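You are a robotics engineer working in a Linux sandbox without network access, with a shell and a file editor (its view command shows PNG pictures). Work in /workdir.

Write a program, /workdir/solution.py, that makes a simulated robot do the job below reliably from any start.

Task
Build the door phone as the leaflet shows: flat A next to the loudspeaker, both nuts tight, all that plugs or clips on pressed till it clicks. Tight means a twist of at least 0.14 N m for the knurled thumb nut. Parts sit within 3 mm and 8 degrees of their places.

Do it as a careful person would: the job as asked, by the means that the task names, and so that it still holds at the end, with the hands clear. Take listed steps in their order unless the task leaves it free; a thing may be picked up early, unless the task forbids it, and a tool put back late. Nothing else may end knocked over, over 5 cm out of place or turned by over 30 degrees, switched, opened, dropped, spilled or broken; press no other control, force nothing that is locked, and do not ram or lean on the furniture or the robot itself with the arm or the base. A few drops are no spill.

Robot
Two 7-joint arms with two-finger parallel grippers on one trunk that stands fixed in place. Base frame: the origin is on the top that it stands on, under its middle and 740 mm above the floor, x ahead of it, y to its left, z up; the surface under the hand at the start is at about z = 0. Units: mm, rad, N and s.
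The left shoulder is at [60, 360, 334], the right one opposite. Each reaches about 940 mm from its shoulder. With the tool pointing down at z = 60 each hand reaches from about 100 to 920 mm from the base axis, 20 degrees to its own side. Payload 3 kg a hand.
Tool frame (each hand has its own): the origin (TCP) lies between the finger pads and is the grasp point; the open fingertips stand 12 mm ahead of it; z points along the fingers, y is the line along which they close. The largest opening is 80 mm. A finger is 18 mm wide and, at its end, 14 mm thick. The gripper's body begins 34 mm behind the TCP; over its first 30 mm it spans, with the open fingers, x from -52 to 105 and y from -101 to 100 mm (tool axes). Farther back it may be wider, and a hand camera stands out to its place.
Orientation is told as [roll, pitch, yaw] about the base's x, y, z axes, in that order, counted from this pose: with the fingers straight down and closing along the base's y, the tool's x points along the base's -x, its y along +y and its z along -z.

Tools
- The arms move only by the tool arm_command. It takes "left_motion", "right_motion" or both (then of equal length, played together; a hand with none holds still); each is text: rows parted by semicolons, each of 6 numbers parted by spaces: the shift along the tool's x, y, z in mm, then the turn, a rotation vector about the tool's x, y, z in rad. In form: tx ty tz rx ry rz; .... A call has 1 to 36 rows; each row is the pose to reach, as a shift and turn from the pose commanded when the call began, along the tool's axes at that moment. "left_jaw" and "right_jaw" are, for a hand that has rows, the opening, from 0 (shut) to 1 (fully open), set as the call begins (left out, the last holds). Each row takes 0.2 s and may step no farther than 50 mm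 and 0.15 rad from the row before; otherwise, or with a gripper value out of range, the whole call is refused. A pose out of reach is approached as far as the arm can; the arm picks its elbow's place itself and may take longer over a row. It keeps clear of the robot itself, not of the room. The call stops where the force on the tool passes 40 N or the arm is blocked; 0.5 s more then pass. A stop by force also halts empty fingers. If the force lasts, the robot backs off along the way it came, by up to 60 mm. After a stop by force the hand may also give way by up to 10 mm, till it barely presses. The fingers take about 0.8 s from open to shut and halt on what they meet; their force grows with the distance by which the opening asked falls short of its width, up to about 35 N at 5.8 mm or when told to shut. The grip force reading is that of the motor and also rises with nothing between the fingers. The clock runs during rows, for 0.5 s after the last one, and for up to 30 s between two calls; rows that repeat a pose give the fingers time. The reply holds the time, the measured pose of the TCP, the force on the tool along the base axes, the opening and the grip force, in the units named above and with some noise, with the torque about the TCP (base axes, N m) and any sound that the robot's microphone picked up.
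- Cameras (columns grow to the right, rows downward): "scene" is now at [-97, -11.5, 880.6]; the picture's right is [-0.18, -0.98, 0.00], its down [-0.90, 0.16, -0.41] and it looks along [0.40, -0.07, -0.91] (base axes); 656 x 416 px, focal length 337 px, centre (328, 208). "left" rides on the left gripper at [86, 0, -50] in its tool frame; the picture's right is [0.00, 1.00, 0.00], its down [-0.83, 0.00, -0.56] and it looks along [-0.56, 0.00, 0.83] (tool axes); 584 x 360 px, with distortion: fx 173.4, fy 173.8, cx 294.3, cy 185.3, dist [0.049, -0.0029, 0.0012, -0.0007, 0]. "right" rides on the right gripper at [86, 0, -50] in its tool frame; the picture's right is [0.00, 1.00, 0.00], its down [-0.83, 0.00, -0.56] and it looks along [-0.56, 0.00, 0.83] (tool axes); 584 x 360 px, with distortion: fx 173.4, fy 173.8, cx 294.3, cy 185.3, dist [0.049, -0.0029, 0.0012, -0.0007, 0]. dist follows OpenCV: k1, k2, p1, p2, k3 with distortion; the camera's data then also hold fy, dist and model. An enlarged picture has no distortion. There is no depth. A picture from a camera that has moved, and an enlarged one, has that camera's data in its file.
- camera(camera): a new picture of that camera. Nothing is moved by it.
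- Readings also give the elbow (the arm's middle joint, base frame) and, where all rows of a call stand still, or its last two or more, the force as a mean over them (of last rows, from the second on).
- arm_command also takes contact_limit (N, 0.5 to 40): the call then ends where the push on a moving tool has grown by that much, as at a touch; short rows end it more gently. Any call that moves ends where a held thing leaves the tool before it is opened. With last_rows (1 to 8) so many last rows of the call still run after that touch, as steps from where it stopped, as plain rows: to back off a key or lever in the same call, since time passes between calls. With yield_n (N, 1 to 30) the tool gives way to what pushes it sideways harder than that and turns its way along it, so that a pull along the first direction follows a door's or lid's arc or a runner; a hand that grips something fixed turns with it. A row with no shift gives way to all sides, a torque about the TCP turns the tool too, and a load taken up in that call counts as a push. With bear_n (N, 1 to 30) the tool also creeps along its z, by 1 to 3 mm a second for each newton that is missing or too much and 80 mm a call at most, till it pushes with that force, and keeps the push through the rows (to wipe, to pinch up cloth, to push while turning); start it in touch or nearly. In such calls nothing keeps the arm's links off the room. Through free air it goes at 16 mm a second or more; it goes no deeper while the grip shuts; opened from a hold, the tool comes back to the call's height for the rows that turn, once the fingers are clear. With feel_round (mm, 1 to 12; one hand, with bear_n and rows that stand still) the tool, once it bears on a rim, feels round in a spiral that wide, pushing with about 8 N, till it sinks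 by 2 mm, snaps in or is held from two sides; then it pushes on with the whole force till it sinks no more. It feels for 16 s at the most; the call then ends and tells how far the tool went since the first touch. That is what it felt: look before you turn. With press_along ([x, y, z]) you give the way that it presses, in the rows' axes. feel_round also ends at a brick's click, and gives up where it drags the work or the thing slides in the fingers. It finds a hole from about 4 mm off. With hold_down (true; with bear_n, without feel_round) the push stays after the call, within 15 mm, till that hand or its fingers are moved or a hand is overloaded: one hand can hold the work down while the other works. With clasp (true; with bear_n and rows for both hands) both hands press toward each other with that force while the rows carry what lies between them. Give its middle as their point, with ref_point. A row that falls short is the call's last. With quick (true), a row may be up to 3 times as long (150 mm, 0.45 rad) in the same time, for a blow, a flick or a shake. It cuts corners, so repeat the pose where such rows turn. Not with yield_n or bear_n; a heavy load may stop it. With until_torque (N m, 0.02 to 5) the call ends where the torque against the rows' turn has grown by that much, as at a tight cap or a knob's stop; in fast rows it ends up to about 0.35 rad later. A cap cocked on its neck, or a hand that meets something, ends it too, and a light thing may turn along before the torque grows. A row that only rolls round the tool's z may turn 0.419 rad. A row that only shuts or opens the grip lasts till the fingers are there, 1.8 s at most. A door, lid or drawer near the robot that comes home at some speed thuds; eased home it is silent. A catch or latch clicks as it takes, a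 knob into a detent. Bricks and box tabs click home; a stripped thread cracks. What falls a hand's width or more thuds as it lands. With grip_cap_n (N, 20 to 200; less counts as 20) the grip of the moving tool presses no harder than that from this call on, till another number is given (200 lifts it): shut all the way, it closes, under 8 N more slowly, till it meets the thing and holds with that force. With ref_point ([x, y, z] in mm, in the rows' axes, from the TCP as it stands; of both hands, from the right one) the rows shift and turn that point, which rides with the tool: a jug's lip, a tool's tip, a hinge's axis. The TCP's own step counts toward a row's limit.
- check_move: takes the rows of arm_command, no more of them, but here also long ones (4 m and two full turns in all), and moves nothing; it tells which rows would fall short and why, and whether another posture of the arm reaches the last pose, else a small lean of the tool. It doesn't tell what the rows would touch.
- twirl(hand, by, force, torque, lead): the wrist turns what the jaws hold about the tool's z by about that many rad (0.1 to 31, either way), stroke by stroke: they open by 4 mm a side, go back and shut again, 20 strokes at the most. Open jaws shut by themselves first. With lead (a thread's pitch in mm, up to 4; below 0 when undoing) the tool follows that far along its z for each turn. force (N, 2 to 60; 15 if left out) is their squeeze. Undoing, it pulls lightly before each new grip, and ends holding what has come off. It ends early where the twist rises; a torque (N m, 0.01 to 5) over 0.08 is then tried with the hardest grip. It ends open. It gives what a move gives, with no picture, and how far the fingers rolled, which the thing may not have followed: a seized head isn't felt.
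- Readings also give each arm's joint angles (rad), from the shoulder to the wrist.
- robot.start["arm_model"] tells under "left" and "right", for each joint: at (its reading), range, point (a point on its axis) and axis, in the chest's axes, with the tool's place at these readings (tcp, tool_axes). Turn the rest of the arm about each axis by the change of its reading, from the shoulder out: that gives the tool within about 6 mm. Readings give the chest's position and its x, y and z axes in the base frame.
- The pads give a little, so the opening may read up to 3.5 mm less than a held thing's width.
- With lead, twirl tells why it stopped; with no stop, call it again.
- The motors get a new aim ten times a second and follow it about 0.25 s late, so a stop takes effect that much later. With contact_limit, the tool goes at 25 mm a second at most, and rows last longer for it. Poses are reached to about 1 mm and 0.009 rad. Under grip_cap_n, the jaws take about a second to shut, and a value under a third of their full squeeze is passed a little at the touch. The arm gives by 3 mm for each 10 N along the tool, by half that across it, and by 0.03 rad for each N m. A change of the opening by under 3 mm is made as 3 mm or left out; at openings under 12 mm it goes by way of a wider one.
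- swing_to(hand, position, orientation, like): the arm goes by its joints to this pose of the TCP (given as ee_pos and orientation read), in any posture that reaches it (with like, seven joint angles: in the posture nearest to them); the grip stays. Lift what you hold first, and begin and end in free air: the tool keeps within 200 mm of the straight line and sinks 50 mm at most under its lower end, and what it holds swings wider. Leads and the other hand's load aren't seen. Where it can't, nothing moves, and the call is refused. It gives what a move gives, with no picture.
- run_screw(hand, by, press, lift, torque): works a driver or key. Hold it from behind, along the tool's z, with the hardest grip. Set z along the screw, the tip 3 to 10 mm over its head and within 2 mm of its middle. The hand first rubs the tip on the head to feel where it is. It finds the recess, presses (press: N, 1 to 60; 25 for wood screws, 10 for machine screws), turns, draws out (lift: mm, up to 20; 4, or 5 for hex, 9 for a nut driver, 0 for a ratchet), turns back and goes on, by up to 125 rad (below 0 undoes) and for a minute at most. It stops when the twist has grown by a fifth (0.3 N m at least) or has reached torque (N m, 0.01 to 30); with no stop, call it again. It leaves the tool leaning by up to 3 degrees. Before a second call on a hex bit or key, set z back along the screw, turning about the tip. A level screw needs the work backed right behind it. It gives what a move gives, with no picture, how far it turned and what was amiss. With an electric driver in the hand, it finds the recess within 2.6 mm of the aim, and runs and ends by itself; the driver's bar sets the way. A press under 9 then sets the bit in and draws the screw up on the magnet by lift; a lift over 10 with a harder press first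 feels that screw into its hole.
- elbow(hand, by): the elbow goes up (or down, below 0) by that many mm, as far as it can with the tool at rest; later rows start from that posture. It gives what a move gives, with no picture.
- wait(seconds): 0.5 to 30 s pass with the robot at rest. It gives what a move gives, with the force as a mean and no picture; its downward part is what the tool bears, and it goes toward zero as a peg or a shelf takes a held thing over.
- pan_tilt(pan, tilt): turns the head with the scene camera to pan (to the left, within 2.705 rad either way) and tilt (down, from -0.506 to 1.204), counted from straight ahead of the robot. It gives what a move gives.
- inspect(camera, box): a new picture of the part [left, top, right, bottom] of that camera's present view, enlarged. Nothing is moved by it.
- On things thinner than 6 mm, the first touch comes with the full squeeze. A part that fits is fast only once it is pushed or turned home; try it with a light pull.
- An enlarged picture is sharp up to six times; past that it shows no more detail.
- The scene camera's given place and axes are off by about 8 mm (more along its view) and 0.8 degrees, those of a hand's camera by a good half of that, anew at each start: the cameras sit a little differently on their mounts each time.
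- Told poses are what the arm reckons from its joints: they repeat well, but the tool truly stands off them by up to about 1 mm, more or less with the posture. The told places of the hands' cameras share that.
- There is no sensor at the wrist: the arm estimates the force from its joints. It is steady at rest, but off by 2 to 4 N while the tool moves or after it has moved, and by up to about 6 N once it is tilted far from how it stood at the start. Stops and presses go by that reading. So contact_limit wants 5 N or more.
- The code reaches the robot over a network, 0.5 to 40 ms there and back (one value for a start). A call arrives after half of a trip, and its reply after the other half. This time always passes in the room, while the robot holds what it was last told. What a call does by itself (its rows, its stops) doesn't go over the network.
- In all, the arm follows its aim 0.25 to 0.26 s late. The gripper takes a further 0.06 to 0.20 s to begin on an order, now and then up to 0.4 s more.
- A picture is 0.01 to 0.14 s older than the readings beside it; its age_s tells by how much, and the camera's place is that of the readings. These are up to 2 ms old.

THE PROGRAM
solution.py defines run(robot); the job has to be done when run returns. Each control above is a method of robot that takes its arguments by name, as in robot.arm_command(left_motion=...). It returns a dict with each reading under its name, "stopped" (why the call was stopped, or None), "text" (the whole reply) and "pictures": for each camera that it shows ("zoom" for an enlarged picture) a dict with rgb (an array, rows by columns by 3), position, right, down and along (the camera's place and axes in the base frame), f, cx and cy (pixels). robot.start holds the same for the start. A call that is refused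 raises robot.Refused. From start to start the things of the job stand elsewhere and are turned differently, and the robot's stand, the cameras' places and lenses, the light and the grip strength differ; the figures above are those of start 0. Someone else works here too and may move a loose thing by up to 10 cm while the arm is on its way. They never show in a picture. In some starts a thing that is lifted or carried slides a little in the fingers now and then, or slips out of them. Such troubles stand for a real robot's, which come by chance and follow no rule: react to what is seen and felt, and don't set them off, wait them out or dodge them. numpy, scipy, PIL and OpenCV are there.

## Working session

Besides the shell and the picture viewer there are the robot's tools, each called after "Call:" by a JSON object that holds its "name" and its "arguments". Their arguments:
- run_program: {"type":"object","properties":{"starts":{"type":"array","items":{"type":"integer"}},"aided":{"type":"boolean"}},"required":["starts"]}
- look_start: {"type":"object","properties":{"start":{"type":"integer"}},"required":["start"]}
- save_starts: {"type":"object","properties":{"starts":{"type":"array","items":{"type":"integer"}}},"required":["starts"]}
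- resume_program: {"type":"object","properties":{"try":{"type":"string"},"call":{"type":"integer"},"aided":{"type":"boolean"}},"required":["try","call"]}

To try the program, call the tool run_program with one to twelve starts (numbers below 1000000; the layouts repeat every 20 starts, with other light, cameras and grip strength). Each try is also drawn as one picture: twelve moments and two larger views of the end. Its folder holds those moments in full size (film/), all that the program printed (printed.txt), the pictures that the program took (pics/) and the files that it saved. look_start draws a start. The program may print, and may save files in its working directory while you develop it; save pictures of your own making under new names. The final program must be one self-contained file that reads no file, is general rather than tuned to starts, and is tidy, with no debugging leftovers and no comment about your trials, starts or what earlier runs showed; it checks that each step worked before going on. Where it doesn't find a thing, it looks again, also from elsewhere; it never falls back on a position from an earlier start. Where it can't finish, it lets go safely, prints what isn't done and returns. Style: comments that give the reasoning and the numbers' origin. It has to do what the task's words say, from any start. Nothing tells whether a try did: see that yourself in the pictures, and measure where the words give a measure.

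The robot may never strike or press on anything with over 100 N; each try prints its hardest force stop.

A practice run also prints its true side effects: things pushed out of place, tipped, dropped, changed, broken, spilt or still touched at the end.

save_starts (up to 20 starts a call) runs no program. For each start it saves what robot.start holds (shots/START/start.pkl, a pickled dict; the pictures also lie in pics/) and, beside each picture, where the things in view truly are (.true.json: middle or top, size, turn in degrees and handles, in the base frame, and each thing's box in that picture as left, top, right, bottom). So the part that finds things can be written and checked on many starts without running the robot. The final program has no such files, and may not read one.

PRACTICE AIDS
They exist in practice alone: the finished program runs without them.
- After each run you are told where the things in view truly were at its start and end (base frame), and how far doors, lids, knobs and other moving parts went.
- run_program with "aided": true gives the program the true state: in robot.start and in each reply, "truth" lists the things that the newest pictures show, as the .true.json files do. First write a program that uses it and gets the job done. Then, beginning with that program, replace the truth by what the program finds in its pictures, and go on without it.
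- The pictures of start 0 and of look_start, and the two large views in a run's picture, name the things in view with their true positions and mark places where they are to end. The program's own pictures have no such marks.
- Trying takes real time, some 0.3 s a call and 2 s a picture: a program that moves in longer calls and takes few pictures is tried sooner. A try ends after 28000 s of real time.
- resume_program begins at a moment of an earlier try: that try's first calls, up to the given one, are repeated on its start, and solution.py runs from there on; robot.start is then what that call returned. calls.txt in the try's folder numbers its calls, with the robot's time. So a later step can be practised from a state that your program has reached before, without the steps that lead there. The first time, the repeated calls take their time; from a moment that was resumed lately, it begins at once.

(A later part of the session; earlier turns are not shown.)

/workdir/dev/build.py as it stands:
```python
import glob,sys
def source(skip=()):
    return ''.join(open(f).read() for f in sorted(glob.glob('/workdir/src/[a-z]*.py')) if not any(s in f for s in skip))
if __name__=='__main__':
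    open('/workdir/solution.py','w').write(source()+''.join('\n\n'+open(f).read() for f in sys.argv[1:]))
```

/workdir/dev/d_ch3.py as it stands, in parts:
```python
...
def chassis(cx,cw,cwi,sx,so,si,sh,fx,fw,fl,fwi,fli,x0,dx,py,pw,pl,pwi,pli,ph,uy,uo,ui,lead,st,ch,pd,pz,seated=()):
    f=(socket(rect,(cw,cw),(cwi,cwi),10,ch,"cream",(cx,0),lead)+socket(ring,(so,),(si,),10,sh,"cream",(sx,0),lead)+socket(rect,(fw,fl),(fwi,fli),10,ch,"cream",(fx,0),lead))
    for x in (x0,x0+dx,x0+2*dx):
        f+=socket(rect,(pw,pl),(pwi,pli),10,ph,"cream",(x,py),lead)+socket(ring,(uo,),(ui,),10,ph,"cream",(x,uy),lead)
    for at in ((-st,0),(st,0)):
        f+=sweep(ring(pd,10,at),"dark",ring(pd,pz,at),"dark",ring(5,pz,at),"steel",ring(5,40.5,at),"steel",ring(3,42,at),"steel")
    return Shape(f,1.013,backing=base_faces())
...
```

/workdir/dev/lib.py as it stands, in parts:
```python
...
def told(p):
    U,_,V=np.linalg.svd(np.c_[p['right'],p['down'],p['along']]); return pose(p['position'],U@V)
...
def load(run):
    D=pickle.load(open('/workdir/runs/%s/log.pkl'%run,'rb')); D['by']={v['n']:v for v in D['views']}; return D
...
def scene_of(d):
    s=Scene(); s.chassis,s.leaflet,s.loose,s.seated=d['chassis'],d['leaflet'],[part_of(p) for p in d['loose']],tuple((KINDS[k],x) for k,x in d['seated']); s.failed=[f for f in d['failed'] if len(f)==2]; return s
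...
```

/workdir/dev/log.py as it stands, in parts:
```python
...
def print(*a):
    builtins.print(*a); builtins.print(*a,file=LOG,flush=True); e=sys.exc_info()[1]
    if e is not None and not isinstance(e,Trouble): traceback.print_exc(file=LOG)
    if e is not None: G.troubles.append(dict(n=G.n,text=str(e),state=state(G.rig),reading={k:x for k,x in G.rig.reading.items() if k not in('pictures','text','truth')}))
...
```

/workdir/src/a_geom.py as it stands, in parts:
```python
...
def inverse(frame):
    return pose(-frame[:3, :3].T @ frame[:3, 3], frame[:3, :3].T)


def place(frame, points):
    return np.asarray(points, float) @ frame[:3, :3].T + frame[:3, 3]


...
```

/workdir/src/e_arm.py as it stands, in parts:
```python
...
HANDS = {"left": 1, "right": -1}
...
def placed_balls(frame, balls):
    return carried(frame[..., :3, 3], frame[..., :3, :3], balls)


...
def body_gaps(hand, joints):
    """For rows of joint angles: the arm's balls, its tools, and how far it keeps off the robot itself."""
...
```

View /workdir/runs/043_start114/film.png

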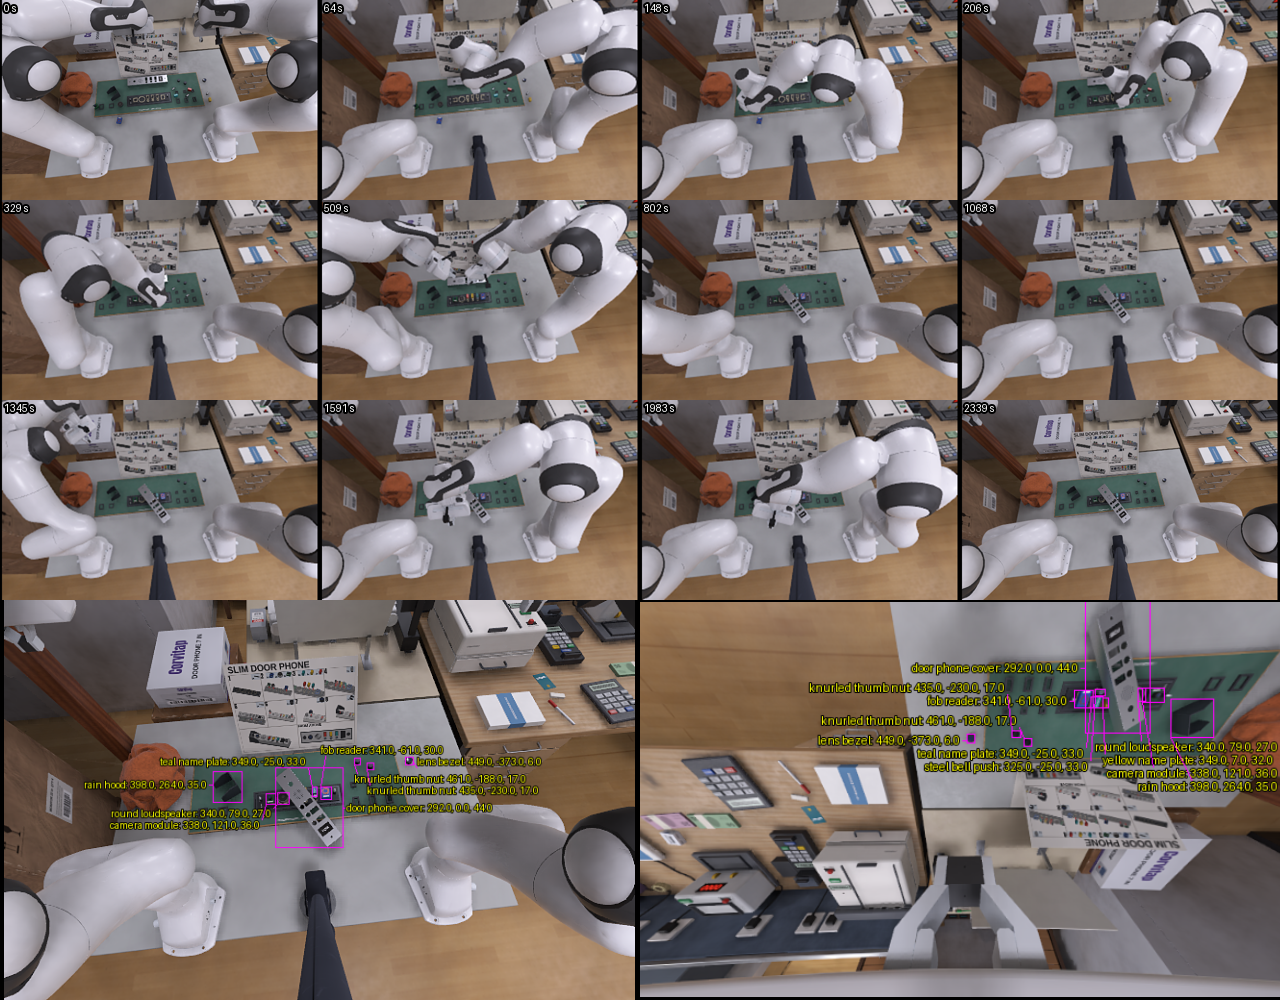

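```bash
cd /workdir/dev && grep -n "heard" ../runs/043_start114/log.txt | cut -c1-200; cat > t28.py <<'EOF'
from lib import *
D=load('043_start114')
sc=scene_of(D['states'][485])
print(sc.chassis.round(2))
for n,name,a,r in D['moves']:
    if n in (517,518,519,547,883,918,919,1021,1022) and not isinstance(r,str):
        q=np.array(r['left_joint angles']); b=body_gaps('left',q)[0][0]; k=(b[:,1]+b[:,3]).argmax()
        print(n,name,np.round(a.get('position',0)),q.round(2),'max y',(b[k,1]+b[k,3]).round(),b[k].round(),k,len(b),'elbow',r['left_elbow'])
        b=b[np.argsort(-(b[:,1]+b[:,3]))[:6]]; print(b.round().tolist())
for n,name,a,r in D['moves']:
    if 453<=n<=462 or 476<=n<=486:
        h=a.get('hand') or ('left' if 'left_motion' in a else 'right')
        print(n,name,h,r[h+'_ee_pos'],r[h+'_orientation'],r[h+'_gripper_width'],r[h+'_gripper_force'],r[h+'_wrist_force'],r[h+'_torque'],r['time_s'],str(a.get(h+'_motion',''))[-150:])
EOF
python3 t28.py
```

```text
13:  83  134 > arm_c r [340.4 120.3  45.9] F [-5.  -7.9 18.3] heard: snap
43: 146  206 > arm_c r [340.4 -59.3  42.8] F [-4.4 -9.7 26.3] heard: snap
115: 311  417 > arm_c r [320.2 -22.7  51.4] F [-6.9 -0.8 10.2] heard: snap
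145: 391  529 > arm_c r [326.6   6.6  52.5] F [-0.6 -5.2 15.8] heard: snap
166: 441  599 > arm_c r [325.5  38.7  51.9] F [-3.2 -2.8 15.1] heard: snap
[[  0.     1.     0.   339.76]
 [ -1.     0.     0.    31.4 ]
 [  0.    -0.     1.     9.2 ]
 [  0.     0.     0.     1.  ]]
518 swing_to [ 360. -400.  600.] [-0.06 -0.69 -0.04  2.   -0.02  1.82 -0.1 ] max y 518.0 [265. 466. 806.  52.] 15 72 elbow [-76.9, 353.8, 630.2]
[[265.0, 466.0, 806.0, 52.0], [371.0, 491.0, 685.0, 12.0], [371.0, 491.0, 646.0, 12.0], [349.0, 491.0, 685.0, 12.0], [349.0, 491.0, 646.0, 12.0], [196.0, 469.0, 789.0, 32.0]]
519 swing_to [119. 646. 191.] [-0.59 -0.19 -0.26  2.43 -0.34  1.53 -0.52] max y 771.0 [267. 759. 321.  12.] 40 72 elbow [62.2, 387.1, 659.1]
[[267.0, 759.0, 321.0, 12.0], [250.0, 756.0, 335.0, 12.0], [244.0, 750.0, 291.0, 12.0], [227.0, 747.0, 305.0, 12.0], [257.0, 705.0, 501.0, 52.0], [271.0, 741.0, 323.0, 12.0]]
547 swing_to [119. 646. 191.] [-0.59 -0.2  -0.26  2.43 -0.33  1.53 -0.53] max y 771.0 [267. 759. 321.  12.] 40 72 elbow [61.0, 387.0, 660.1]
[[267.0, 759.0, 321.0, 12.0], [250.0, 756.0, 335.0, 12.0], [244.0, 750.0, 291.0, 12.0], [227.0, 747.0, 304.0, 12.0], [256.0, 705.0, 501.0, 52.0], [271.0, 741.0, 323.0, 12.0]]
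883 swing_to [119. 646. 191.] [-0.6  -0.23 -0.24  2.46 -0.39  1.52 -0.47] max y 768.0 [266. 756. 334.  12.] 40 72 elbow [53.8, 379.0, 660.1]
[[266.0, 756.0, 334.0, 12.0], [249.0, 753.0, 347.0, 12.0], [242.0, 750.0, 303.0, 12.0], [225.0, 747.0, 317.0, 12.0], [270.0, 738.0, 334.0, 12.0], [258.0, 695.0, 508.0, 52.0]]
918 swing_to [119. 646. 191.] [-0.61 -0.19 -0.26  2.44 -0.35  1.52 -0.54] max y 775.0 [263. 763. 319.  12.] 40 72 elbow [61.9, 387.1, 659.0]
[[263.0, 763.0, 319.0, 12.0], [246.0, 761.0, 333.0, 12.0], [241.0, 754.0, 289.0, 12.0], [223.0, 752.0, 302.0, 12.0], [252.0, 707.0, 500.0, 52.0], [267.0, 745.0, 321.0, 12.0]]
919 swing_to [360. 400. 600.] [-0.61 -0.2  -0.25  2.44 -0.35  1.51 -0.53] max y 774.0 [265. 762. 322.  12.] 40 72 elbow [60.9, 386.1, 660.1]
[[265.0, 762.0, 322.0, 12.0], [248.0, 760.0, 335.0, 12.0], [243.0, 754.0, 291.0, 12.0], [225.0, 752.0, 305.0, 12.0], [254.0, 705.0, 501.0, 52.0], [269.0, 744.0, 324.0, 12.0]]
1021 swing_to [119. 646. 191.] [-0.6  -0.21 -0.26  2.44 -0.35  1.51 -0.53] max y 772.0 [264. 760. 321.  12.] 40 72 elbow [59.3, 385.0, 660.0]
[[264.0, 760.0, 321.0, 12.0], [247.0, 758.0, 335.0, 12.0], [242.0, 752.0, 291.0, 12.0], [224.0, 750.0, 304.0, 12.0], [252.0, 704.0, 501.0, 52.0], [268.0, 742.0, 323.0, 12.0]]
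1022 swing_to [360. 400. 600.] [-0.6  -0.21 -0.26  2.44 -0.35  1.51 -0.53] max y 773.0 [264. 761. 322.  12.] 40 72 elbow [58.1, 385.1, 659.9]
[[264.0, 761.0, 322.0, 12.0], [246.0, 759.0, 335.0, 12.0], [241.0, 753.0, 291.0, 12.0], [224.0, 750.0, 305.0, 12.0], [251.0, 704.0, 501.0, 52.0], [268.0, 743.0, 324.0, 12.0]]
453 arm_command right [475.0, 30.9, 39.3] [0.0, -0.004, 1.576] 69.8 0.1 [0.6, -0.4, -0.9] [-0.14, 0.08, -0.03] 615.8 .0035 0.0030;-0.6563 -0.2088 34.2945 0.0000 -0.0038 0.0033;-0.7109 -0.2262 37.1524 0.0000 -0.0041 0.0036;-0.7656 -0.2436 40.0102 0.0000 -0.0044 0.0039
454 arm_command right [474.8, 30.7, 39.2] [0.0, -0.003, 1.572] 58.0 27.9 [-0.3, -2.0, 0.5] [-0.26, 0.09, 0.08] 617.1 0.0000 0.0000 0.0000 0.0000 0.0000 0.0000;0.0000 0.0000 0.0000 0.0000 0.0000 0.0000;0.0000 0.0000 0.0000 0.0000 0.0000 0.0000
455 arm_command right [475.1, 30.8, 51.0] [0.0, -0.003, 1.571] 58.0 28.2 [-1.4, -1.0, -1.4] [-0.19, -0.07, -0.03] 618.0 -0.0180 0.0000 -6.0000 0.0000 0.0000 0.0000;-0.0360 0.0000 -11.9999 0.0000 0.0000 0.0000
456 arm_command right [475.1, 29.9, 96.2] [0.0, -0.003, 1.571] 58.0 28.4 [-0.4, -2.2, -1.5] [0.2, -0.07, -0.11] 618.9 0.0000 -0.0000 -22.5000 0.0000 0.0000 0.0000;0.0000 -0.0000 -45.0000 0.0000 0.0000 0.0000
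458 arm_command right [440.8, 32.0, 94.5] [0.0, -0.005, 1.571] 58.0 27.9 [0.5, -0.1, -0.5] [-0.1, 0.11, -0.02] 620.0 -2.1481 34.3107 2.1706 0.0015 0.0026 0.0005
461 arm_command right [344.7, 32.2, 93.1] [0.004, -0.002, 1.576] 0.0 21.3 [0.2, 0.7, 0.4] [-0.2, 0.03, 0.1] 623.0 0.1856 33.3233 0.1964 -0.0001 0.0015 -0.0004;0.3712 66.6466 0.3928 -0.0002 0.0031 -0.0008;0.5568 99.9699 0.5892 -0.0003 0.0046 -0.0012
462 arm_command right [344.5, 31.5, 150.2] [0.005, 0.0, 1.576] 0.0 21.9 [-0.2, 0.3, 0.5] [-0.09, -0.07, 0.05] 623.9 -0.0000 0.0000 -28.4503 0.0000 0.0000 0.0000;-0.0000 0.0000 -56.9006 0.0000 0.0000 0.0000
476 arm_command left [414.5, -1.7, 74.8] [-0.173, 0.785, -1.576] 67.0 0.1 [1.6, -1.5, -0.4] [0.16, 0.38, 0.04] 641.0 0.6235 -0.3458 4.5570 0.0033 -0.0038 0.0055
477 arm_command left [408.6, 26.9, 47.7] [-0.173, 0.785, -1.574] 67.0 0.2 [1.3, -1.5, 1.2] [0.24, 0.29, 0.0] 644.3  0.0000 -0.0012;0.4912 0.3879 34.2105 -0.0011 0.0000 -0.0013;0.5321 0.4203 37.0613 -0.0012 0.0000 -0.0015;0.5731 0.4526 39.9122 -0.0013 0.0000 -0.0016
478 arm_command left [409.3, 26.5, 48.0] [-0.166, 0.783, -1.583] 58.3 28.0 [4.7, -0.8, 0.4] [0.15, 0.27, -0.34] 646.1 0.0000 0.0000 0.0000 0.0000 0.0000 0.0000;0.0000 0.0000 0.0000 0.0000 0.0000 0.0000;0.0000 0.0000 0.0000 0.0000 0.0000 0.0000
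479 arm_command left [407.8, 27.4, 59.5] [-0.171, 0.784, -1.574] 58.3 27.3 [2.0, -1.4, -1.8] [0.37, 0.44, -0.01] 647.1 4.2325 -0.7027 -4.1943 0.0000 0.0000 0.0000;8.4649 -1.4055 -8.3887 0.0000 0.0000 0.0000
480 arm_command left [415.5, -4.8, 91.3] [-0.171, 0.786, -1.574] 58.3 27.5 [1.7, -1.9, -1.6] [0.25, 0.29, -0.06] 648.0 0.0000 0.0000 -22.5000 0.0000 0.0000 0.0000;0.0000 0.0000 -45.0000 0.0000 0.0000 0.0000
482 arm_command left [441.2, 25.2, 101.1] [0.005, 0.784, -1.562] 58.3 27.3 [-0.4, -0.9, -1.1] [0.06, 0.03, -0.18] 649.3 13.8508 13.8423 4.6966 -0.0825 -0.0010 -0.0027;27.7016 27.6846 9.3932 -0.1651 -0.0020 -0.0054
485 arm_command left [340.5, 23.8, 97.5] [-0.01, 0.621, -1.555] 5.4 0.0 [0.8, 0.3, 0.8] [0.05, 0.15, -0.04] 652.7 -0.9069 -33.6353 0.5809 0.0068 -0.0546 -0.0015;-1.8138 -67.2707 1.1618 0.0137 -0.1092 -0.0030;-2.7207 -100.9060 1.7428 0.0205 -0.1637 -0.0045
486 arm_command left [341.5, -14.0, 150.7] [-0.011, 0.62, -1.559] 0.0 22.3 [1.2, -1.2, 1.3] [0.12, 0.11, -0.16] 653.7 0.0000 -0.0000 -32.2776 0.0000 0.0000 0.0000;0.0000 -0.0000 -64.5553 0.0000 0.0000 0.0000
```

```bash
cd /workdir; awk '/== take rain/{f=1} f' runs/043_start117/log.txt | cut -c1-220; echo; python3 dev/tr.py 043 | grep -v "^ *[0-9]* *[0-9]* *> swing l\|cover" | cut -c1-220 | head -70
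```

```text
 582 1079 == take rain hood (1769s)
 587 1092 look r True True 0.64 [506.2 352.9  34.9] moved 1.5 err[ 1.2 -0.1 -0.1] tilt 0/0 yaw -78/-78
 589 1094 look r False True 0.69 [505.8 353.1  34.8] moved 0.5 err[ 0.8  0.1 -0.2] tilt 0/0 yaw -78/-78
 592 1099 gripped r w64.8/65 open +9.0 lean 15/14 [-4.49  0.   50.3 ]
rain hood: the rain hood doesn't sit in the fingers as it should
 595 1101 == seat_part rain hood (1790s)
rain hood: the rain hood doesn't sit in the fingers as it should
 599 1105 == seat_part rain hood (1795s)
rain hood: the rain hood doesn't sit in the fingers as it should
 601 1106 == seat_part rain hood (1797s)
rain hood: the rain hood doesn't sit in the fingers as it should
 603 1107 == seat_part rain hood (1799s)
rain hood: the rain hood doesn't sit in the fingers as it should
 606 1109 == set_down rain hood (1801s)
 610 1116 > arm_c r [470.3  85.6  62. ] F [-0.5  0.4  0.2] stopped in row 12 (right hand): TOUCH, as far along as the tool got
 612 1119 == take rain hood (1813s)
 616 1125 look r True True 0.59 [468.6  79.7  34.9] moved 3.4 err[ 0.6 -0.3 -0.1] tilt 0/0 yaw -89/-90
 619 1128 look r False True 0.65 [468.6  79.8  34.8] moved 0.2 err[ 0.6 -0.2 -0.2] tilt 0/0 yaw -89/-90
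 623 1134 gripped r w64.2/65 open +12.0 lean 0/0 [-11.     0.    52.75]
 626 1136 hold 0.79 change [ 0.32  0.02  0.3   0.01 -0.01 -0.  ] err[ 0.2 -0.4 -0.4] tilt 0/0 yaw -89/-89
 626 1136 == seat_part rain hood (1831s)
 632 1141 hold 0.78 change [-0.12 -0.5  -0.17  0.   -0.   -0.  ] err[ 0.2 -0.  -0.3] tilt 0/1 yaw -90/-90
 633 1141 chassis [340.24  79.75   8.97] change [ 1.33 -0.01  0.4 ] 0.73/156
 637 1146 hold 0.79 change [ 0.29 -0.25 -0.01  0.   -0.    0.  ] err[-0.3 -0.6  0. ] tilt 0/1 yaw -90/-90
 637 1146 chassis [340.44  80.     9.1 ] change [-0.25  0.2   0.13] 0.86/514
 643 1155 > arm_c r [341.5 200.1  65.2] F [-3.4 -6.  18.2] heard: snap
 643 1155 pressed 33.0 F [-4.  -6.3 18.5] left -0.4
 644 1156 inserted True [ 0.02  0.44 -0.25] miss [ 0.1 -0.1] [-0.3 -0.1] [0.2 0.7] [0.1 0.1]
 647 1160 chassis [340.65  80.27   8.78] change [-0.27  0.21 -0.32] 0.96/352
 647 1160 SITS True 0.70 [0.57 0.17 0.47] err[ 0.3 -0.9  0. ] tilt 0/0 yaw -90/-90
The door phone is built.
 649 1167 end (1876s) cpu 111s 489MB

##### 043_start111
192 268 > arm_c l [348.6 87. 45.6] F [3.1 -0.1 -2.5] the left tool went since the first touch: [-1.2, -1.3, 0.0] / it sank and bears again, or is hel { plate A}
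192 268 inserted False [-0.5 -1.44 2.05] miss [-0.5 0.7] [-0.2 0.3] [-0.5 0] [0.5 -0.3] { plate A}
name plate A: the name plate A didn't go in
401 532 == make_room bell push (817s) {ell push}
408 548 == hunt (831s) {ell push}
The door phone is built.
632 1128 end (1801s) cpu 118s 541MB {ain hood}
refused swings 1 {'take': 16, 'seat_part': 15, 'set_down': 1, 'hand_over': 3, 'make_room': 1, 'hunt': 1}
##### 043_start112
59 108 look r True True 0.61 [242.6 202.1 19.5] moved 4.4 err[0.6 1.1 0.5] tilt 26/27 yaw 52/52 {a module}
67 118 hold 0.70 change [-0.29 0.16 0.03 -0.09 0.03 0.01] err[-0.1 0.7 0.5] tilt 22/24 yaw 55/52 {a module}
109 171 hold 0.83 change [-0.45 1.31 -2.41 0 0 0] err[-0.6 0.3 0.7] tilt 0/1 {dspeaker}
350 463 == press_home (734s) {ell push}
The door phone is built.
604 1077 end (1786s) cpu 122s 544MB {ain hood}
refused swings 0 {'take': 15, 'seat_part': 14, 'hand_over': 3, 'press_home': 1, 'set_down': 1}
##### 043_start113
491 673 chassis [292.65 33. 10.29] change [-1. 0.44 2.26] 0.76/264 {humb nut}
519 910 tight False {humb nut}
631 1218 == press_home (2030s) {ain hood}
The door phone is built.
646 1237 end (2055s) cpu 122s 468MB {ain hood}
refused swings 1 {'take': 15, 'set_down': 1, 'seat_part': 14, 'hand_over': 4, 'press_home': 1}
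##### 043_start114
54 71 survey: missing [] low [('rain hood', 0.44)] {}
70 120 hold 0.79 change [0 -0.61 -3.39 -0.02 -0.01 -0.01] err[-0.5 -0.8 -0.2] tilt 1/2 yaw -90/-90 {a module}
172 241 hold 0.82 change [-0.21 -0.1 -5.42 0.02 -0.02 -0.01] err[0 0 -0.7] tilt 1/1 yaw -90/-91 { plate A}
1028 2108 == hunt (2919s)
1063 2205 == hunt (3051s)
1099 2339 end (3214s) cpu 1128s 517MB
refused swings 1 {'take': 16, 'seat_part': 11, 'set_down': 2, 'hand_over': 3, 'hunt': 18}
##### 043_start115
159 221 hold 0.92 change [-1.18 0.34 -2.54 0 0.07 0] err[1.1 0 0.2] tilt 3/4 yaw -89/-90 {b reader}
334 451 == press_home (708s) {ell push}
503 686 look r True False 0.67 [377.6 -213.4 16.5] moved 0.0 err[21.6 -78.4 -0.5] tilt 0/0 {humb nut}
thumb nut: the thumb nut isn't where it seemed to be
547 894 == hunt (1477s) {humb nut}
The door phone is built.
657 1196 end (1992s) cpu 139s 473MB {ain hood}
refused swings 3 {'take': 18, 'seat_part': 14, 'set_down': 3, 'hand_over': 3, 'press_home': 1, 'hunt': 1}
##### 043_start116
56 74 survey: missing [] low [('rain hood', 0.43)] {}
fob reader: the fob reader isn't where it seemed to be
129 188 == hunt (342s) {b reader}
167 236 hold 0.85 change [0.01 -1.49 0 -0.08 0 0.01] err[0 0.9 -0.6] tilt 0/0 yaw -89/-90 {b reader}
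210 283 hold 0.84 change [0.37 0.43 0.59 -0.01 -0.08 0] err[-0.1 1.1 0] tilt 4/2 yaw -89/-89 { plate A}
325 442 look l True True 0.59 [258.8 -441.2 15.5] moved 0.7 err[1.8 2.8 0.5] tilt 89/90 {ell push}
408 553 == press_home (824s) {ell push}
The door phone is built.
737 1312 end (2040s) cpu 136s 494MB {ain hood}
refused swings 0 {'take': 21, 'seat_part': 14, 'hunt': 1, 'set_down': 6, 'hand_over': 4, 'press_home': 1}
##### 043_start117
56 73 survey: missing [] low [('bell push', 0.49)] {}
rain hood: the rain hood doesn't sit in the fingers as it should
rain hood: the rain hood doesn't sit in the fingers as it should
rain hood: the rain hood doesn't sit in the fingers as it should
rain hood: the rain hood doesn't sit in the fingers as it should
rain hood: the rain hood doesn't sit in the fingers as it should
The door phone is built.
649 1167 end (1876s) cpu 111s 489MB {ain hood}
refused swings 1 {'take': 17, 'seat_part': 18, 'set_down': 3, 'hand_over': 3}
##### 043_start118
54 70 survey: missing [] low [('bell push', 0.47)] {}
148 213 == press_home (395s) {b reader}
544 1033 SITS False 0.66 [-0.67 -0.84 3.28] err[0 0.7 0.4] tilt 0/0 {ns bezel}
560 1055 chassis [340.39 30.63 8.78] change [-0.68 -1.65 2.46] 0.78/155 {ain hood}
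The door phone is built.
577 1082 end (1792s) cpu 118s 539MB {ain hood}
refused swings 1 {'take': 14, 'seat_part': 14, 'press_home': 1, 'hand_over': 3}
```

```bash
cd /workdir; ls runs/043_start114/ runs/043_start114/film | head -40; ls shots | head -30; grep -n "" runs/043_start113/log.txt | sed -n '/== take thumb/,/== take lens/p' | cut -c1-260 | head -60; cat src/g_setup.py
```

```text
runs/043_start114/:
calls.txt
film
film.png
log.pkl
log.txt
pics
printed.txt
solution.py

runs/043_start114/film:
00_0s.png
01_64s.png
02_148s.png
03_206s.png
04_329s.png
05_509s.png
06_802s.png
07_1068s.png
08_1345s.png
09_1591s.png
10_1983s.png
11_2339s.png
0
1
10
11
12
13
14
15
16
17
18
19
2
3
4
5
6
7
8
9
185: 474  642 == take thumb nut (1002s)
186: 478  654 look r True True 0.74 [ 386.4 -220.4   16.7] moved 1.3 err[ 0.4  0.6 -0.3] tilt 0/0
187: 480  656 look r False True 0.71 [ 386.4 -220.5   16.7] moved 0.0 err[ 0.4  0.5 -0.3] tilt 0/0
188: 483  662 gripped r w18.5/20 open +9.0 lean 5/0 [-0.    0.   17.25]
189: 486  664 hold 0.93 change [-0.09 -0.08  0.24  0.02 -0.   -0.  ] err[ 0.   0.1 -0.3] tilt 4/1
190: 486  664 == seat_part thumb nut (1030s)
191: 490  673 hold 0.82 change [-0.25 -0.38 -0.12  0.01 -0.   -0.  ] err[ 0.1  0.7 -0.5] tilt 0/3
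192: 491  673 chassis [292.65  33.    10.29] change [-1.    0.44  2.26] 0.76/264
193: 494  677 hold 0.93 change [ 0.07 -0.06 -0.15  0.01 -0.    0.  ] err[ 0.5  0.7 -0.3] tilt 0/3
194: 494  677 chassis [291.57  31.88   8.46] change [ 1.11 -1.08 -1.83] 0.95/205
195: 497  680 > arm_c r [291.7 153.5  65.6] F [-1.3 -0.1  0.6] stopped in row 3 (right hand): TOUCH, as far along as the tool got
196: 497  680 inserted True [ 0.22 -0.23  5.43] miss [-0.6 -0.2] [0.  0.8] [ 0.3 -0.4] [ 0.2 -0.2]
197: 500  744 > twirl r [289.7 152.8  64.6] F [-0.9 -0.5 -0.6] fingers rolled: 20.001 / strokes: 7
198: 503  806 > twirl r [290.9 152.6  62.3] F [-0.1  0.5 -0.1] fingers rolled: 17.104 / strokes: 6
199: 505  829 > twirl r [291.2 154.   62.9] F [ 0.  -0.4 -1.2] fingers rolled: 0.803 / strokes: 2 / stopped: the twist at the wrist rose to the torque asked for
200: 507  842 > twirl r [290.  156.4  62.5] F [-1.1  0.3 -1.7] fingers rolled: 3.002 / strokes: 2
201: 509  862 > twirl r [290.9 153.4  61.6] F [-1.2 -1.2 -1. ] fingers rolled: 0.035 / strokes: 2 / stopped: the twist at the wrist rose to the torque asked for
202: 512  883 > twirl r [290.5 155.1  62.1] F [-1.1 -1.1 -1.6] fingers rolled: 3.002 / strokes: 3
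203: 514  903 > twirl r [290.9 153.5  61.8] F [ 0.1 -0.2 -1.7] fingers rolled: 0.035 / strokes: 2 / stopped: the twist at the wrist rose to the torque asked for
204: 519  910 tight False
205: 520  910 chassis [292.03  31.18   8.22] change [ 0.7   0.45 -0.25] 0.96/153
206: 520  910 SITS True 0.83 [ 0.77 -0.32  1.12] err[ 0.7 -0.6  0.8] tilt 0/0
207: 520  910 == take thumb nut (1499s)
208: 526  921 look l True True 0.72 [ 358.1 -131.    16.7] moved 0.8 err[ 1.1 -1.  -0.3] tilt 0/0
209: 528  923 look l False True 0.74 [ 357.7 -130.9   16.5] moved 0.5 err[ 0.7 -0.9 -0.5] tilt 0/0
210: 531  929 gripped l w19.1/20 open +12.0 lean 0/0 [-0.    0.   15.75]
211: 534  930 hold 0.96 change [-0.28  0.53 -0.47 -0.   -0.   -0.  ] err[ 0.3 -1.3 -0.4] tilt 0/0
212: 534  930 == seat_part thumb nut (1520s)
213: 539  938 hold 0.98 change [ 0.83 -0.68  0.27  0.    0.    0.  ] err[ 0.1 -1.4 -0.3] tilt 0/0
214: 540  938 chassis [291.06  29.98   8.44] change [ 1.2  -0.97  0.22] 0.79/542
215: 543  942 hold 0.94 change [ 0.09 -0.25 -0.06 -0.   -0.   -0.  ] err[ 0.4 -1.5 -0.4] tilt 0/0
216: 543  942 chassis [291.23  30.     8.3 ] change [-0.02  0.17 -0.14] 0.94/219
217: 546  946 > arm_c l [291.  -91.6  63.8] F [ 0.2 -1.6  1.1] stopped in row 3 (left hand): TOUCH, as far along as the tool got
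218: 546  946 inserted True [ 0.14 -0.21  5.65] miss [ 0.2 -0.3] [-0.3 -0.2] [0.3 0.2] [ 0.1 -0.2]
219: 550 1013 > twirl l [289.8 -91.   62.8] F [ 0.  -2.4 -1.3] fingers rolled: 20.001 / strokes: 7
220: 552 1073 > twirl l [289.7 -91.1  62.6] F [ 0.8  0.9 -1.6] fingers rolled: 16.581 / strokes: 6
221: 555 1108 > twirl l [290.7 -90.8  62.3] F [-0.4 -1.5 -0.3] fingers rolled: 2.478 / strokes: 4 / stopped: the twist at the wrist rose to the torque asked for
222: 558 1124 > twirl l [291.3 -91.9  62.7] F [ 0.3 -2.8 -0.4] fingers rolled: 0.838 / strokes: 2 / stopped: the twist at the wrist rose to the torque asked for
223: 563 1131 tight True
224: 564 1131 chassis [290.81  30.85   8.51] change [-0.85 -0.43  0.21] 0.76/572
225: 564 1131 SITS True 0.70 [ 0.36 -0.36  0.07] err[ 0.3 -0.6 -0.1] tilt 0/0
226: 564 1131 == take lens bezel (1859s)


# ---------------------------------------------------------------------------
# Finding the chassis and calibrating the hands' cameras on it
# ---------------------------------------------------------------------------


def yawed(frame, angle):
    return pose(frame[:3, 3], turn(EZ * angle) @ frame[:3, :3])


def levelled(chassis):
    return pose([*chassis[:2, 3], BOARD_TOP], frame_along(EZ, chassis[:3, 1] * [1, 1, 0]))


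def track(shape, frame, view, reach, height=0.5):
    """Find a level thing again within so many mm to the side and in height."""
    cell = max(0.65, reach / 45)
    lifts = np.arange(-(height // 2.5), height // 2.5 + 1) * 2.5
    turns = np.arange(-(reach // (4 * cell)), reach // (4 * cell) + 1) * 0.011 * cell
    frames = [shifted(yawed(frame, angle), lift * EZ) for angle in turns for lift in lifts]
    slack = leeway(frame, np.eye(3), [3, 3, height], [0.003 * height, 0.003 * height, 0.02])
    starts = [frame] + [start for _, start in best_placings(shape, view, frames, grid_shifts(reach, 1.25 * cell), 3, cell)]
    return max((fit_edges(shape, start, view, slack) for start in starts), key=lambda fit: fit.found)


def spot(shape, view, guess, reach):
    """The best (score, frame) for a big level thing within reach (x, y) of a guess and turned by up to 17 degrees."""
    found = []
    for x, y in itertools.product(*(np.arange(-extent, extent + 1, 70) for extent in reach)):
        frames = [shifted(yawed(guess, angle), [x, y, 0]) for angle in np.arange(-0.3, 0.31, 0.03)]
        found += best_placings(shape, view, frames, grid_shifts(36, 2), 1, cell=1.0)
    return max(found, key=lambda item: item[0])


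def find_bench(rig):
    """The chassis and the leaflet behind it as the scene camera sees them, good to about 15 mm."""
    scene, ahead = rig.scene, pose([340, 0, BOARD_TOP], turn(-EZ * np.pi / 2))
    for pan in (None, 0.0, 0.4, -0.4):
        if pan is not None:
            rig.call("pan_tilt", pan=pan, tilt=1.1)
            rig.lenses["scene"] = rig.call("camera", camera="scene")["pictures"]["scene"]
        score, chassis = spot(FIXTURE, rig.view("scene", ahead[:3, 3] + 40 * EX, 300), ahead, (140, 210))
        if score > 0.4:
            scene.chassis, behind = chassis, chassis @ pose([0, BOARD_MIDDLE[1] + BOARD_SIZE[1] / 2, -BOARD_TOP])
            view = rig.view("scene", place(behind, [0, 50, 90]), 230)
            score, scene.leaflet = spot(LEAFLET, view, behind, (0, 140))
            if score > 0.3:
                return
    raise Trouble("the chassis or the leaflet isn't in sight")


def aimed(rig, hand, point, distance, axes, angle):
    """The tool's pose that puts the point so far from its camera, at that angle to the fingers."""
    sight = np.array([-np.sin(angle), 0, np.cos(angle)])
    return pose(point - axes @ (rig.camera_mount(hand)[:3, 3] + distance * sight), axes)


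def solve_mounts(rig, sightings):
    """Camera mounts and the chassis' place that best explain all sightings."""
    first = levelled(rig.scene.chassis)

    def unpacked(x):
        mounts = {hand: nudged(rig.told_mounts[hand], step) @ inverse(rig.told_mounts[hand])
                  for hand, step in zip(HANDS, (x[:6], x[6:12]))}
        return mounts, nudged(first, x[12:])

    # A mount is off by about 4 mm and 0.5 degrees; the chassis lies level on the board.
    spread = np.r_[np.tile([4, 4, 4, 0.008, 0.008, 0.008], 2), 30, 30, 0.3, 0.001, 0.001, 0.1]

    def misfit(x):
        corrections, chassis = unpacked(x)
        return np.concatenate([x / spread] + [weight @ step_between(seen, inverse(tool @ corrections[hand]) @ chassis)
                                              for hand, tool, seen, weight in sightings])

    solution = least_squares(misfit, np.zeros(18), x_scale=spread, loss="soft_l1", f_scale=2)
    rig.corrections, rig.scene.chassis = unpacked(solution.x)


def calibrate(rig, hand, sightings):
    """Look at both ends of the chassis, from far and near and from three sides."""
    scene, good = rig.scene, 0
    room = Blocks(scene.blocks())
    # (distance, angle of sight, turn of the hand, end of the chassis)
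    looks = ((300, 0.45, 0, 0), (190, 0.6, 1, 1), (190, 0.6, 0, -1), (280, 0.45, -1, 1), (190, 0.6, -1, -1))
    for distance, angle, side, end in looks:
        options = []
        for along, lean, extra in itertools.product((70, 30, -20), (0, 0.25), (0, 0.35, -0.35)):
            point = place(scene.chassis, [along * end, 0, 16])
            yaw = side * HANDS[hand] * np.pi / 2 + extra
            tool = aimed(rig, hand, point, distance, turn(EZ * yaw) @ turn(EY * lean) @ DOWN, angle)
            cost = rig.posture(hand, tool, room)[0] + (70 - along) / 50 + lean + abs(extra)
            options.append((cost, point, tool))
        cost, point, tool = min(options, key=lambda option: option[0])
        if cost == np.inf:
            continue
        try:
            rig.travel(hand, tool)
        except Trouble:
            continue
        view = rig.view(hand, point, 0.3 * distance)
        fit = track(assembly(scene.seated), scene.chassis, view, *((24, 5) if good else (60, 8)))
        if fit.found > 0.55:
            # The arm itself stands off its told pose by about 0.4 mm and 0.002 rad.
            doubt = np.linalg.inv(fit.information + 1e-3 * np.eye(6)) + np.diag([0.4] * 3 + [0.002] * 3) ** 2
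            tool = rig.tool(hand)
            sightings.append((hand, tool, inverse(tool @ rig.corrections[hand]) @ fit.frame,
                              np.linalg.cholesky(np.linalg.inv(doubt)).T))
            solve_mounts(rig, sightings)
            good += 1
    if good < 3:
        raise Trouble(f"the {hand} camera couldn't be calibrated on the chassis")


def balance(view, chassis):
    """Each camera has its own exposure and cast: bring the board to its usual green, and return the gains for that."""
    shifts = grid_shifts(BOARD_SIZE[0] / 2, 10)
    pixels = view.project(place(chassis, shifts[np.abs(shifts[:, 1]) < BOARD_SIZE[1] / 2] + [*BOARD_MIDDLE, 0]))
    gains = np.float32(BOARD_GREEN) / np.median(view.sample(pixels[None, view.inside(pixels)])[0], 0)
    view.rgb = np.float32(view.rgb * gains)
    return gains


def survey_view(rig, hand, offset):
    """One picture from above of this hand's half of the board, the table round it and the whole chassis."""
    middle = place(rig.scene.chassis, [-190 * HANDS[hand], 40, -BOARD_TOP]) + [*offset, 0]
    axes = turn(EY * 0.35) @ DOWN
    rig.travel(hand, pose(middle + [0, 45 * HANDS[hand], 400] - axes @ rig.camera_mount(hand)[:3, 3], axes))
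    tiles = [rig.view(hand, middle + [dx, dy, 0], 122) for dx in (-115, 105) for dy in (-235, 0, 235)]
    view = mosaic(tiles, middle, (235, 390))
    rig.gains[hand] = rig.gains[hand] * balance(view, rig.scene.chassis)
    return view


def measure_leaflet(rig, hand):
    """Parts may lie close to the leaflet, so its place is taken again, from where this hand made its survey."""
    view = rig.view(hand, place(rig.scene.leaflet, [0, 70, 130]), 260)
    fit = track(LEAFLET, rig.scene.leaflet, view, 30)
    if fit.found > 0.5:
        rig.scene.leaflet = fit.frame
```

```bash
cd /workdir/dev && cat > t29.py <<'EOF'
from lib import *
from PIL import Image
ims=[]
for n in (14,16,11,13):
    S=pickle.load(open('/workdir/shots/%d/start.pkl'%n,'rb')); P=S['pictures']['scene']
    ims.append(cv2.resize(np.ascontiguousarray(P['rgb'][...,::-1]),None,fx=1.2,fy=1.2))
    print(n,np.round(P['position']),np.round(P['along'],2),S['head pan, tilt'] if 'head pan, tilt' in S else '')
cv2.imwrite('/workdir/v/a.png',np.vstack([np.hstack(ims[:2]),np.hstack(ims[2:])]))
EOF
python3 t29.py
```

```text
14 [-95.  -8. 882.] [ 0.43 -0.05 -0.9 ] [-0.124, 1.126]
16 [-94. -11. 883.] [ 0.44 -0.07 -0.89] [-0.164, 1.107]
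11 [-90.   3. 886.] [ 0.48  0.02 -0.88] [0.045, 1.075]
13 [-94.   8. 883.] [ 0.44  0.05 -0.9 ] [0.122, 1.115]
```

View /workdir/v/a.png

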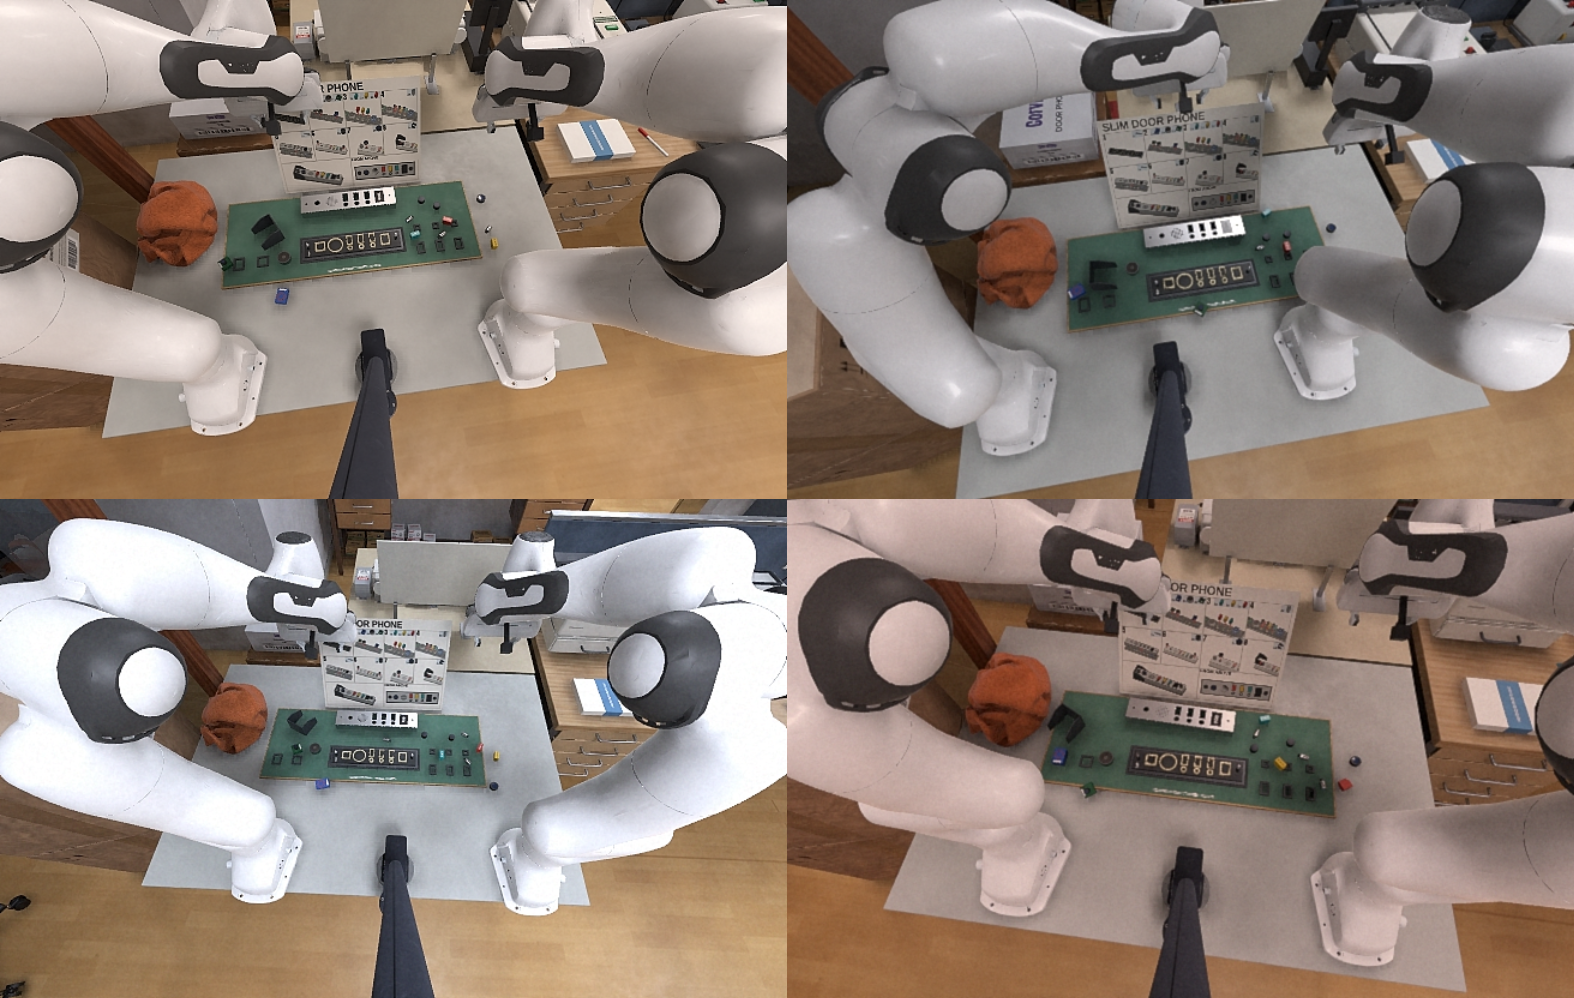

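View /workdir/runs/043_start114/film/06_802s.png

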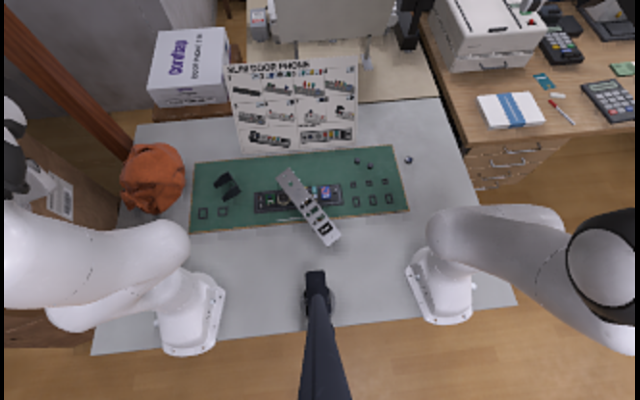

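```bash
cd /workdir/dev && cat > t30.py <<'EOF'
from lib import *
import json
LAY=pickle.load(open('layouts.pkl','rb'))
def back(n,px,z=0):
    S=pickle.load(open('/workdir/shots/%d/start.pkl'%n,'rb')); P=S['pictures']['scene']; F=told(P)
    u,v=np.array(px)/1.2; d=F[:3,:3]@[(u-P['cx'])/P['f'],(v-P['cy'])/P['f'],1]; p=F[:3,3]+d*(z-F[2,3])/d[2]
    return place(inverse(LAY[n]['state']['chassis']),p).round()
print('14',[back(14,p) for p in ((103,437),(607,363),(517,128),(158,160))])
print('16',[back(16,(x-787,y)) for x,y in ((1489,407),(1362,144),(960,480))])
print('11',[back(11,(x,y-499)) for x,y in ((142,885),(589,905),(535,670),(228,665))])
print('13',[back(13,(x-787,y-499)) for x,y in ((885,908),(1464,990),(1410,675),(1003,628))])
print('desk corner',back(14,(548,180)),back(13,(1426-787,745-499)))
for z in (300,400,500,600): print('crate top',z,back(16,(838-787,265),z),back(16,(818-787,385),z))
print(sorted(set(tuple(np.round(l['state']['chassis'][:2,3],-1)) for l in LAY.values())))
# how far did the arms go in good runs, in the chassis' frame?
for run in sorted(glob.glob('/workdir/runs/04[03]_start*')):
    D=load(run.split('/')[-1]); C=inverse(D['states'][min(D['states'])]['chassis']); B=[]
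    for n,name,a,r in D['moves']:
        if isinstance(r,str) or ('114' in run and n>485): continue
        for h in HANDS: B.append(placed_balls(C,body_gaps(h,np.array(r[h+'_joint angles']))[0][0]))
    B=np.concatenate(B); k=(B[:,0]-B[:,3]).argmin(); j=(B[:,1]+B[:,3]).argmax(); m=(B[:,0]+B[:,3]).argmax()
    print(run[-8:],inverse(C)[:2,3].round(),'left',(B[k,0]-B[k,3]).round(),B[k].round(),'far',(B[j,1]+B[j,3]).round(),B[j].round(),'right',(B[m,0]+B[m,3]).round(),B[m].round())
EOF
python3 t30.py | sed 's/np.float64//g;s/array//g'
```

```text
14 [([-628., -406.,   -9.]), ([ 580., -393.,   -9.]), ([576., 397.,  -9.]), ([-644.,  405.,   -9.])]
16 [([ 600., -417.,   -9.]), ([627., 392.,  -9.]), ([-592., -362.,   -9.])]
11 [([-610., -403.,   -9.]), ([ 592., -398.,   -9.]), ([600., 428.,  -9.]), ([-625.,  400.,   -9.])]
13 [([-606., -404.,   -9.]), ([ 580., -408.,   -9.]), ([579., 351.,  -9.]), ([-609.,  380.,   -9.])]
desk corner [612. 168.  -9.] [590. 131.  -9.]
crate top 300 [-687.   27.  291.] [-662. -186.  291.]
crate top 400 [-588.  -35.  391.] [-568. -211.  391.]
crate top 500 [-489.  -97.  491.] [-473. -236.  491.]
crate top 600 [-390. -158.  591.] [-378. -262.  591.]
[((240.0), (-120.0)), ((290.0), (-120.0)), ((290.0), (-70.0)), ((290.0), (30.0)), ((340.0), (-70.0)), ((340.0), (-20.0)), ((340.0), (30.0)), ((340.0), (80.0))]
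start100 [290. -70.] left -590.0 [-538.  -26.  798.   52.] far 282.0 [-172.  236.  525.   46.] right 545.0 [487.  29. 387.  58.]
start102 [ 290. -120.] left -638.0 [-586.  -24.  798.   52.] far 321.0 [-233.  275.  324.   46.] right 549.0 [537.  64. 209.  12.]
start103 [290. -70.] left -589.0 [-537.  -27.  797.   52.] far 231.0 [ 98. 210. 260.  21.] right 526.0 [468. -67. 553.  58.]
start106 [340.  80.] left -439.0 [-387.  -76.  798.   52.] far 284.0 [-72. 238. 328.  46.] right 584.0 [572.  31. 676.  12.]
start107 [340.  80.] left -439.0 [-387.  -75.  797.   52.] far 286.0 [296. 240. 518.  46.] right 584.0 [572.  30. 676.  12.]
start108 [340. -70.] left -589.0 [-537.  -76.  798.   52.] far 380.0 [-99. 366. 344.  14.] right 677.0 [ 619. -258.  359.   58.]
start109 [340.  79.] left -460.0 [-402.  -64.  545.   58.] far 245.0 [150. 193. 235.  52.] right 689.0 [ 631. -171.  573.   58.]
start110 [340.  30.] left -489.0 [-437.  -74.  798.   52.] far 306.0 [-79. 260. 328.  46.] right 645.0 [ 587. -151.  559.   58.]
start111 [340.  80.] left -481.0 [-423.   -5.  443.   58.] far 331.0 [319. 317. 347.  14.] right 583.0 [571.   9. 675.  12.]
start112 [340.  80.] left -438.0 [-386.  -76.  798.   52.] far 269.0 [304. 255. 405.  14.] right 584.0 [572.  10. 676.  12.]
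start113 [291.  30.] left -630.0 [-572.   -5.  347.   58.] far 385.0 [-159.  371.  380.   14.] right 686.0 [628.  -1. 315.  58.]
start114 [340.  30.] left -488.0 [-436.  -75.  798.   52.] far 282.0 [ -2. 236. 340.  46.] right 569.0 [ 511. -398.  610.   58.]
start115 [290.  31.] left -490.0 [-438.  -25.  797.   52.] far 379.0 [-257.  365.  378.   14.] right 686.0 [628.  -1. 309.  58.]
start116 [ 240. -120.] left -638.0 [-586.   28.  798.   52.] far 291.0 [-336.  245.  232.   46.] right 611.0 [565.  52. 328.  46.]
start117 [340.  80.] left -438.0 [-386.  -76.  798.   52.] far 267.0 [268. 253. 397.  14.] right 584.0 [572.  31. 637.  12.]
start118 [340.  30.] left -489.0 [-437.  -74.  798.   52.] far 239.0 [ 11. 227.  88.  12.] right 534.0 [522.  31. 676.  12.]
```

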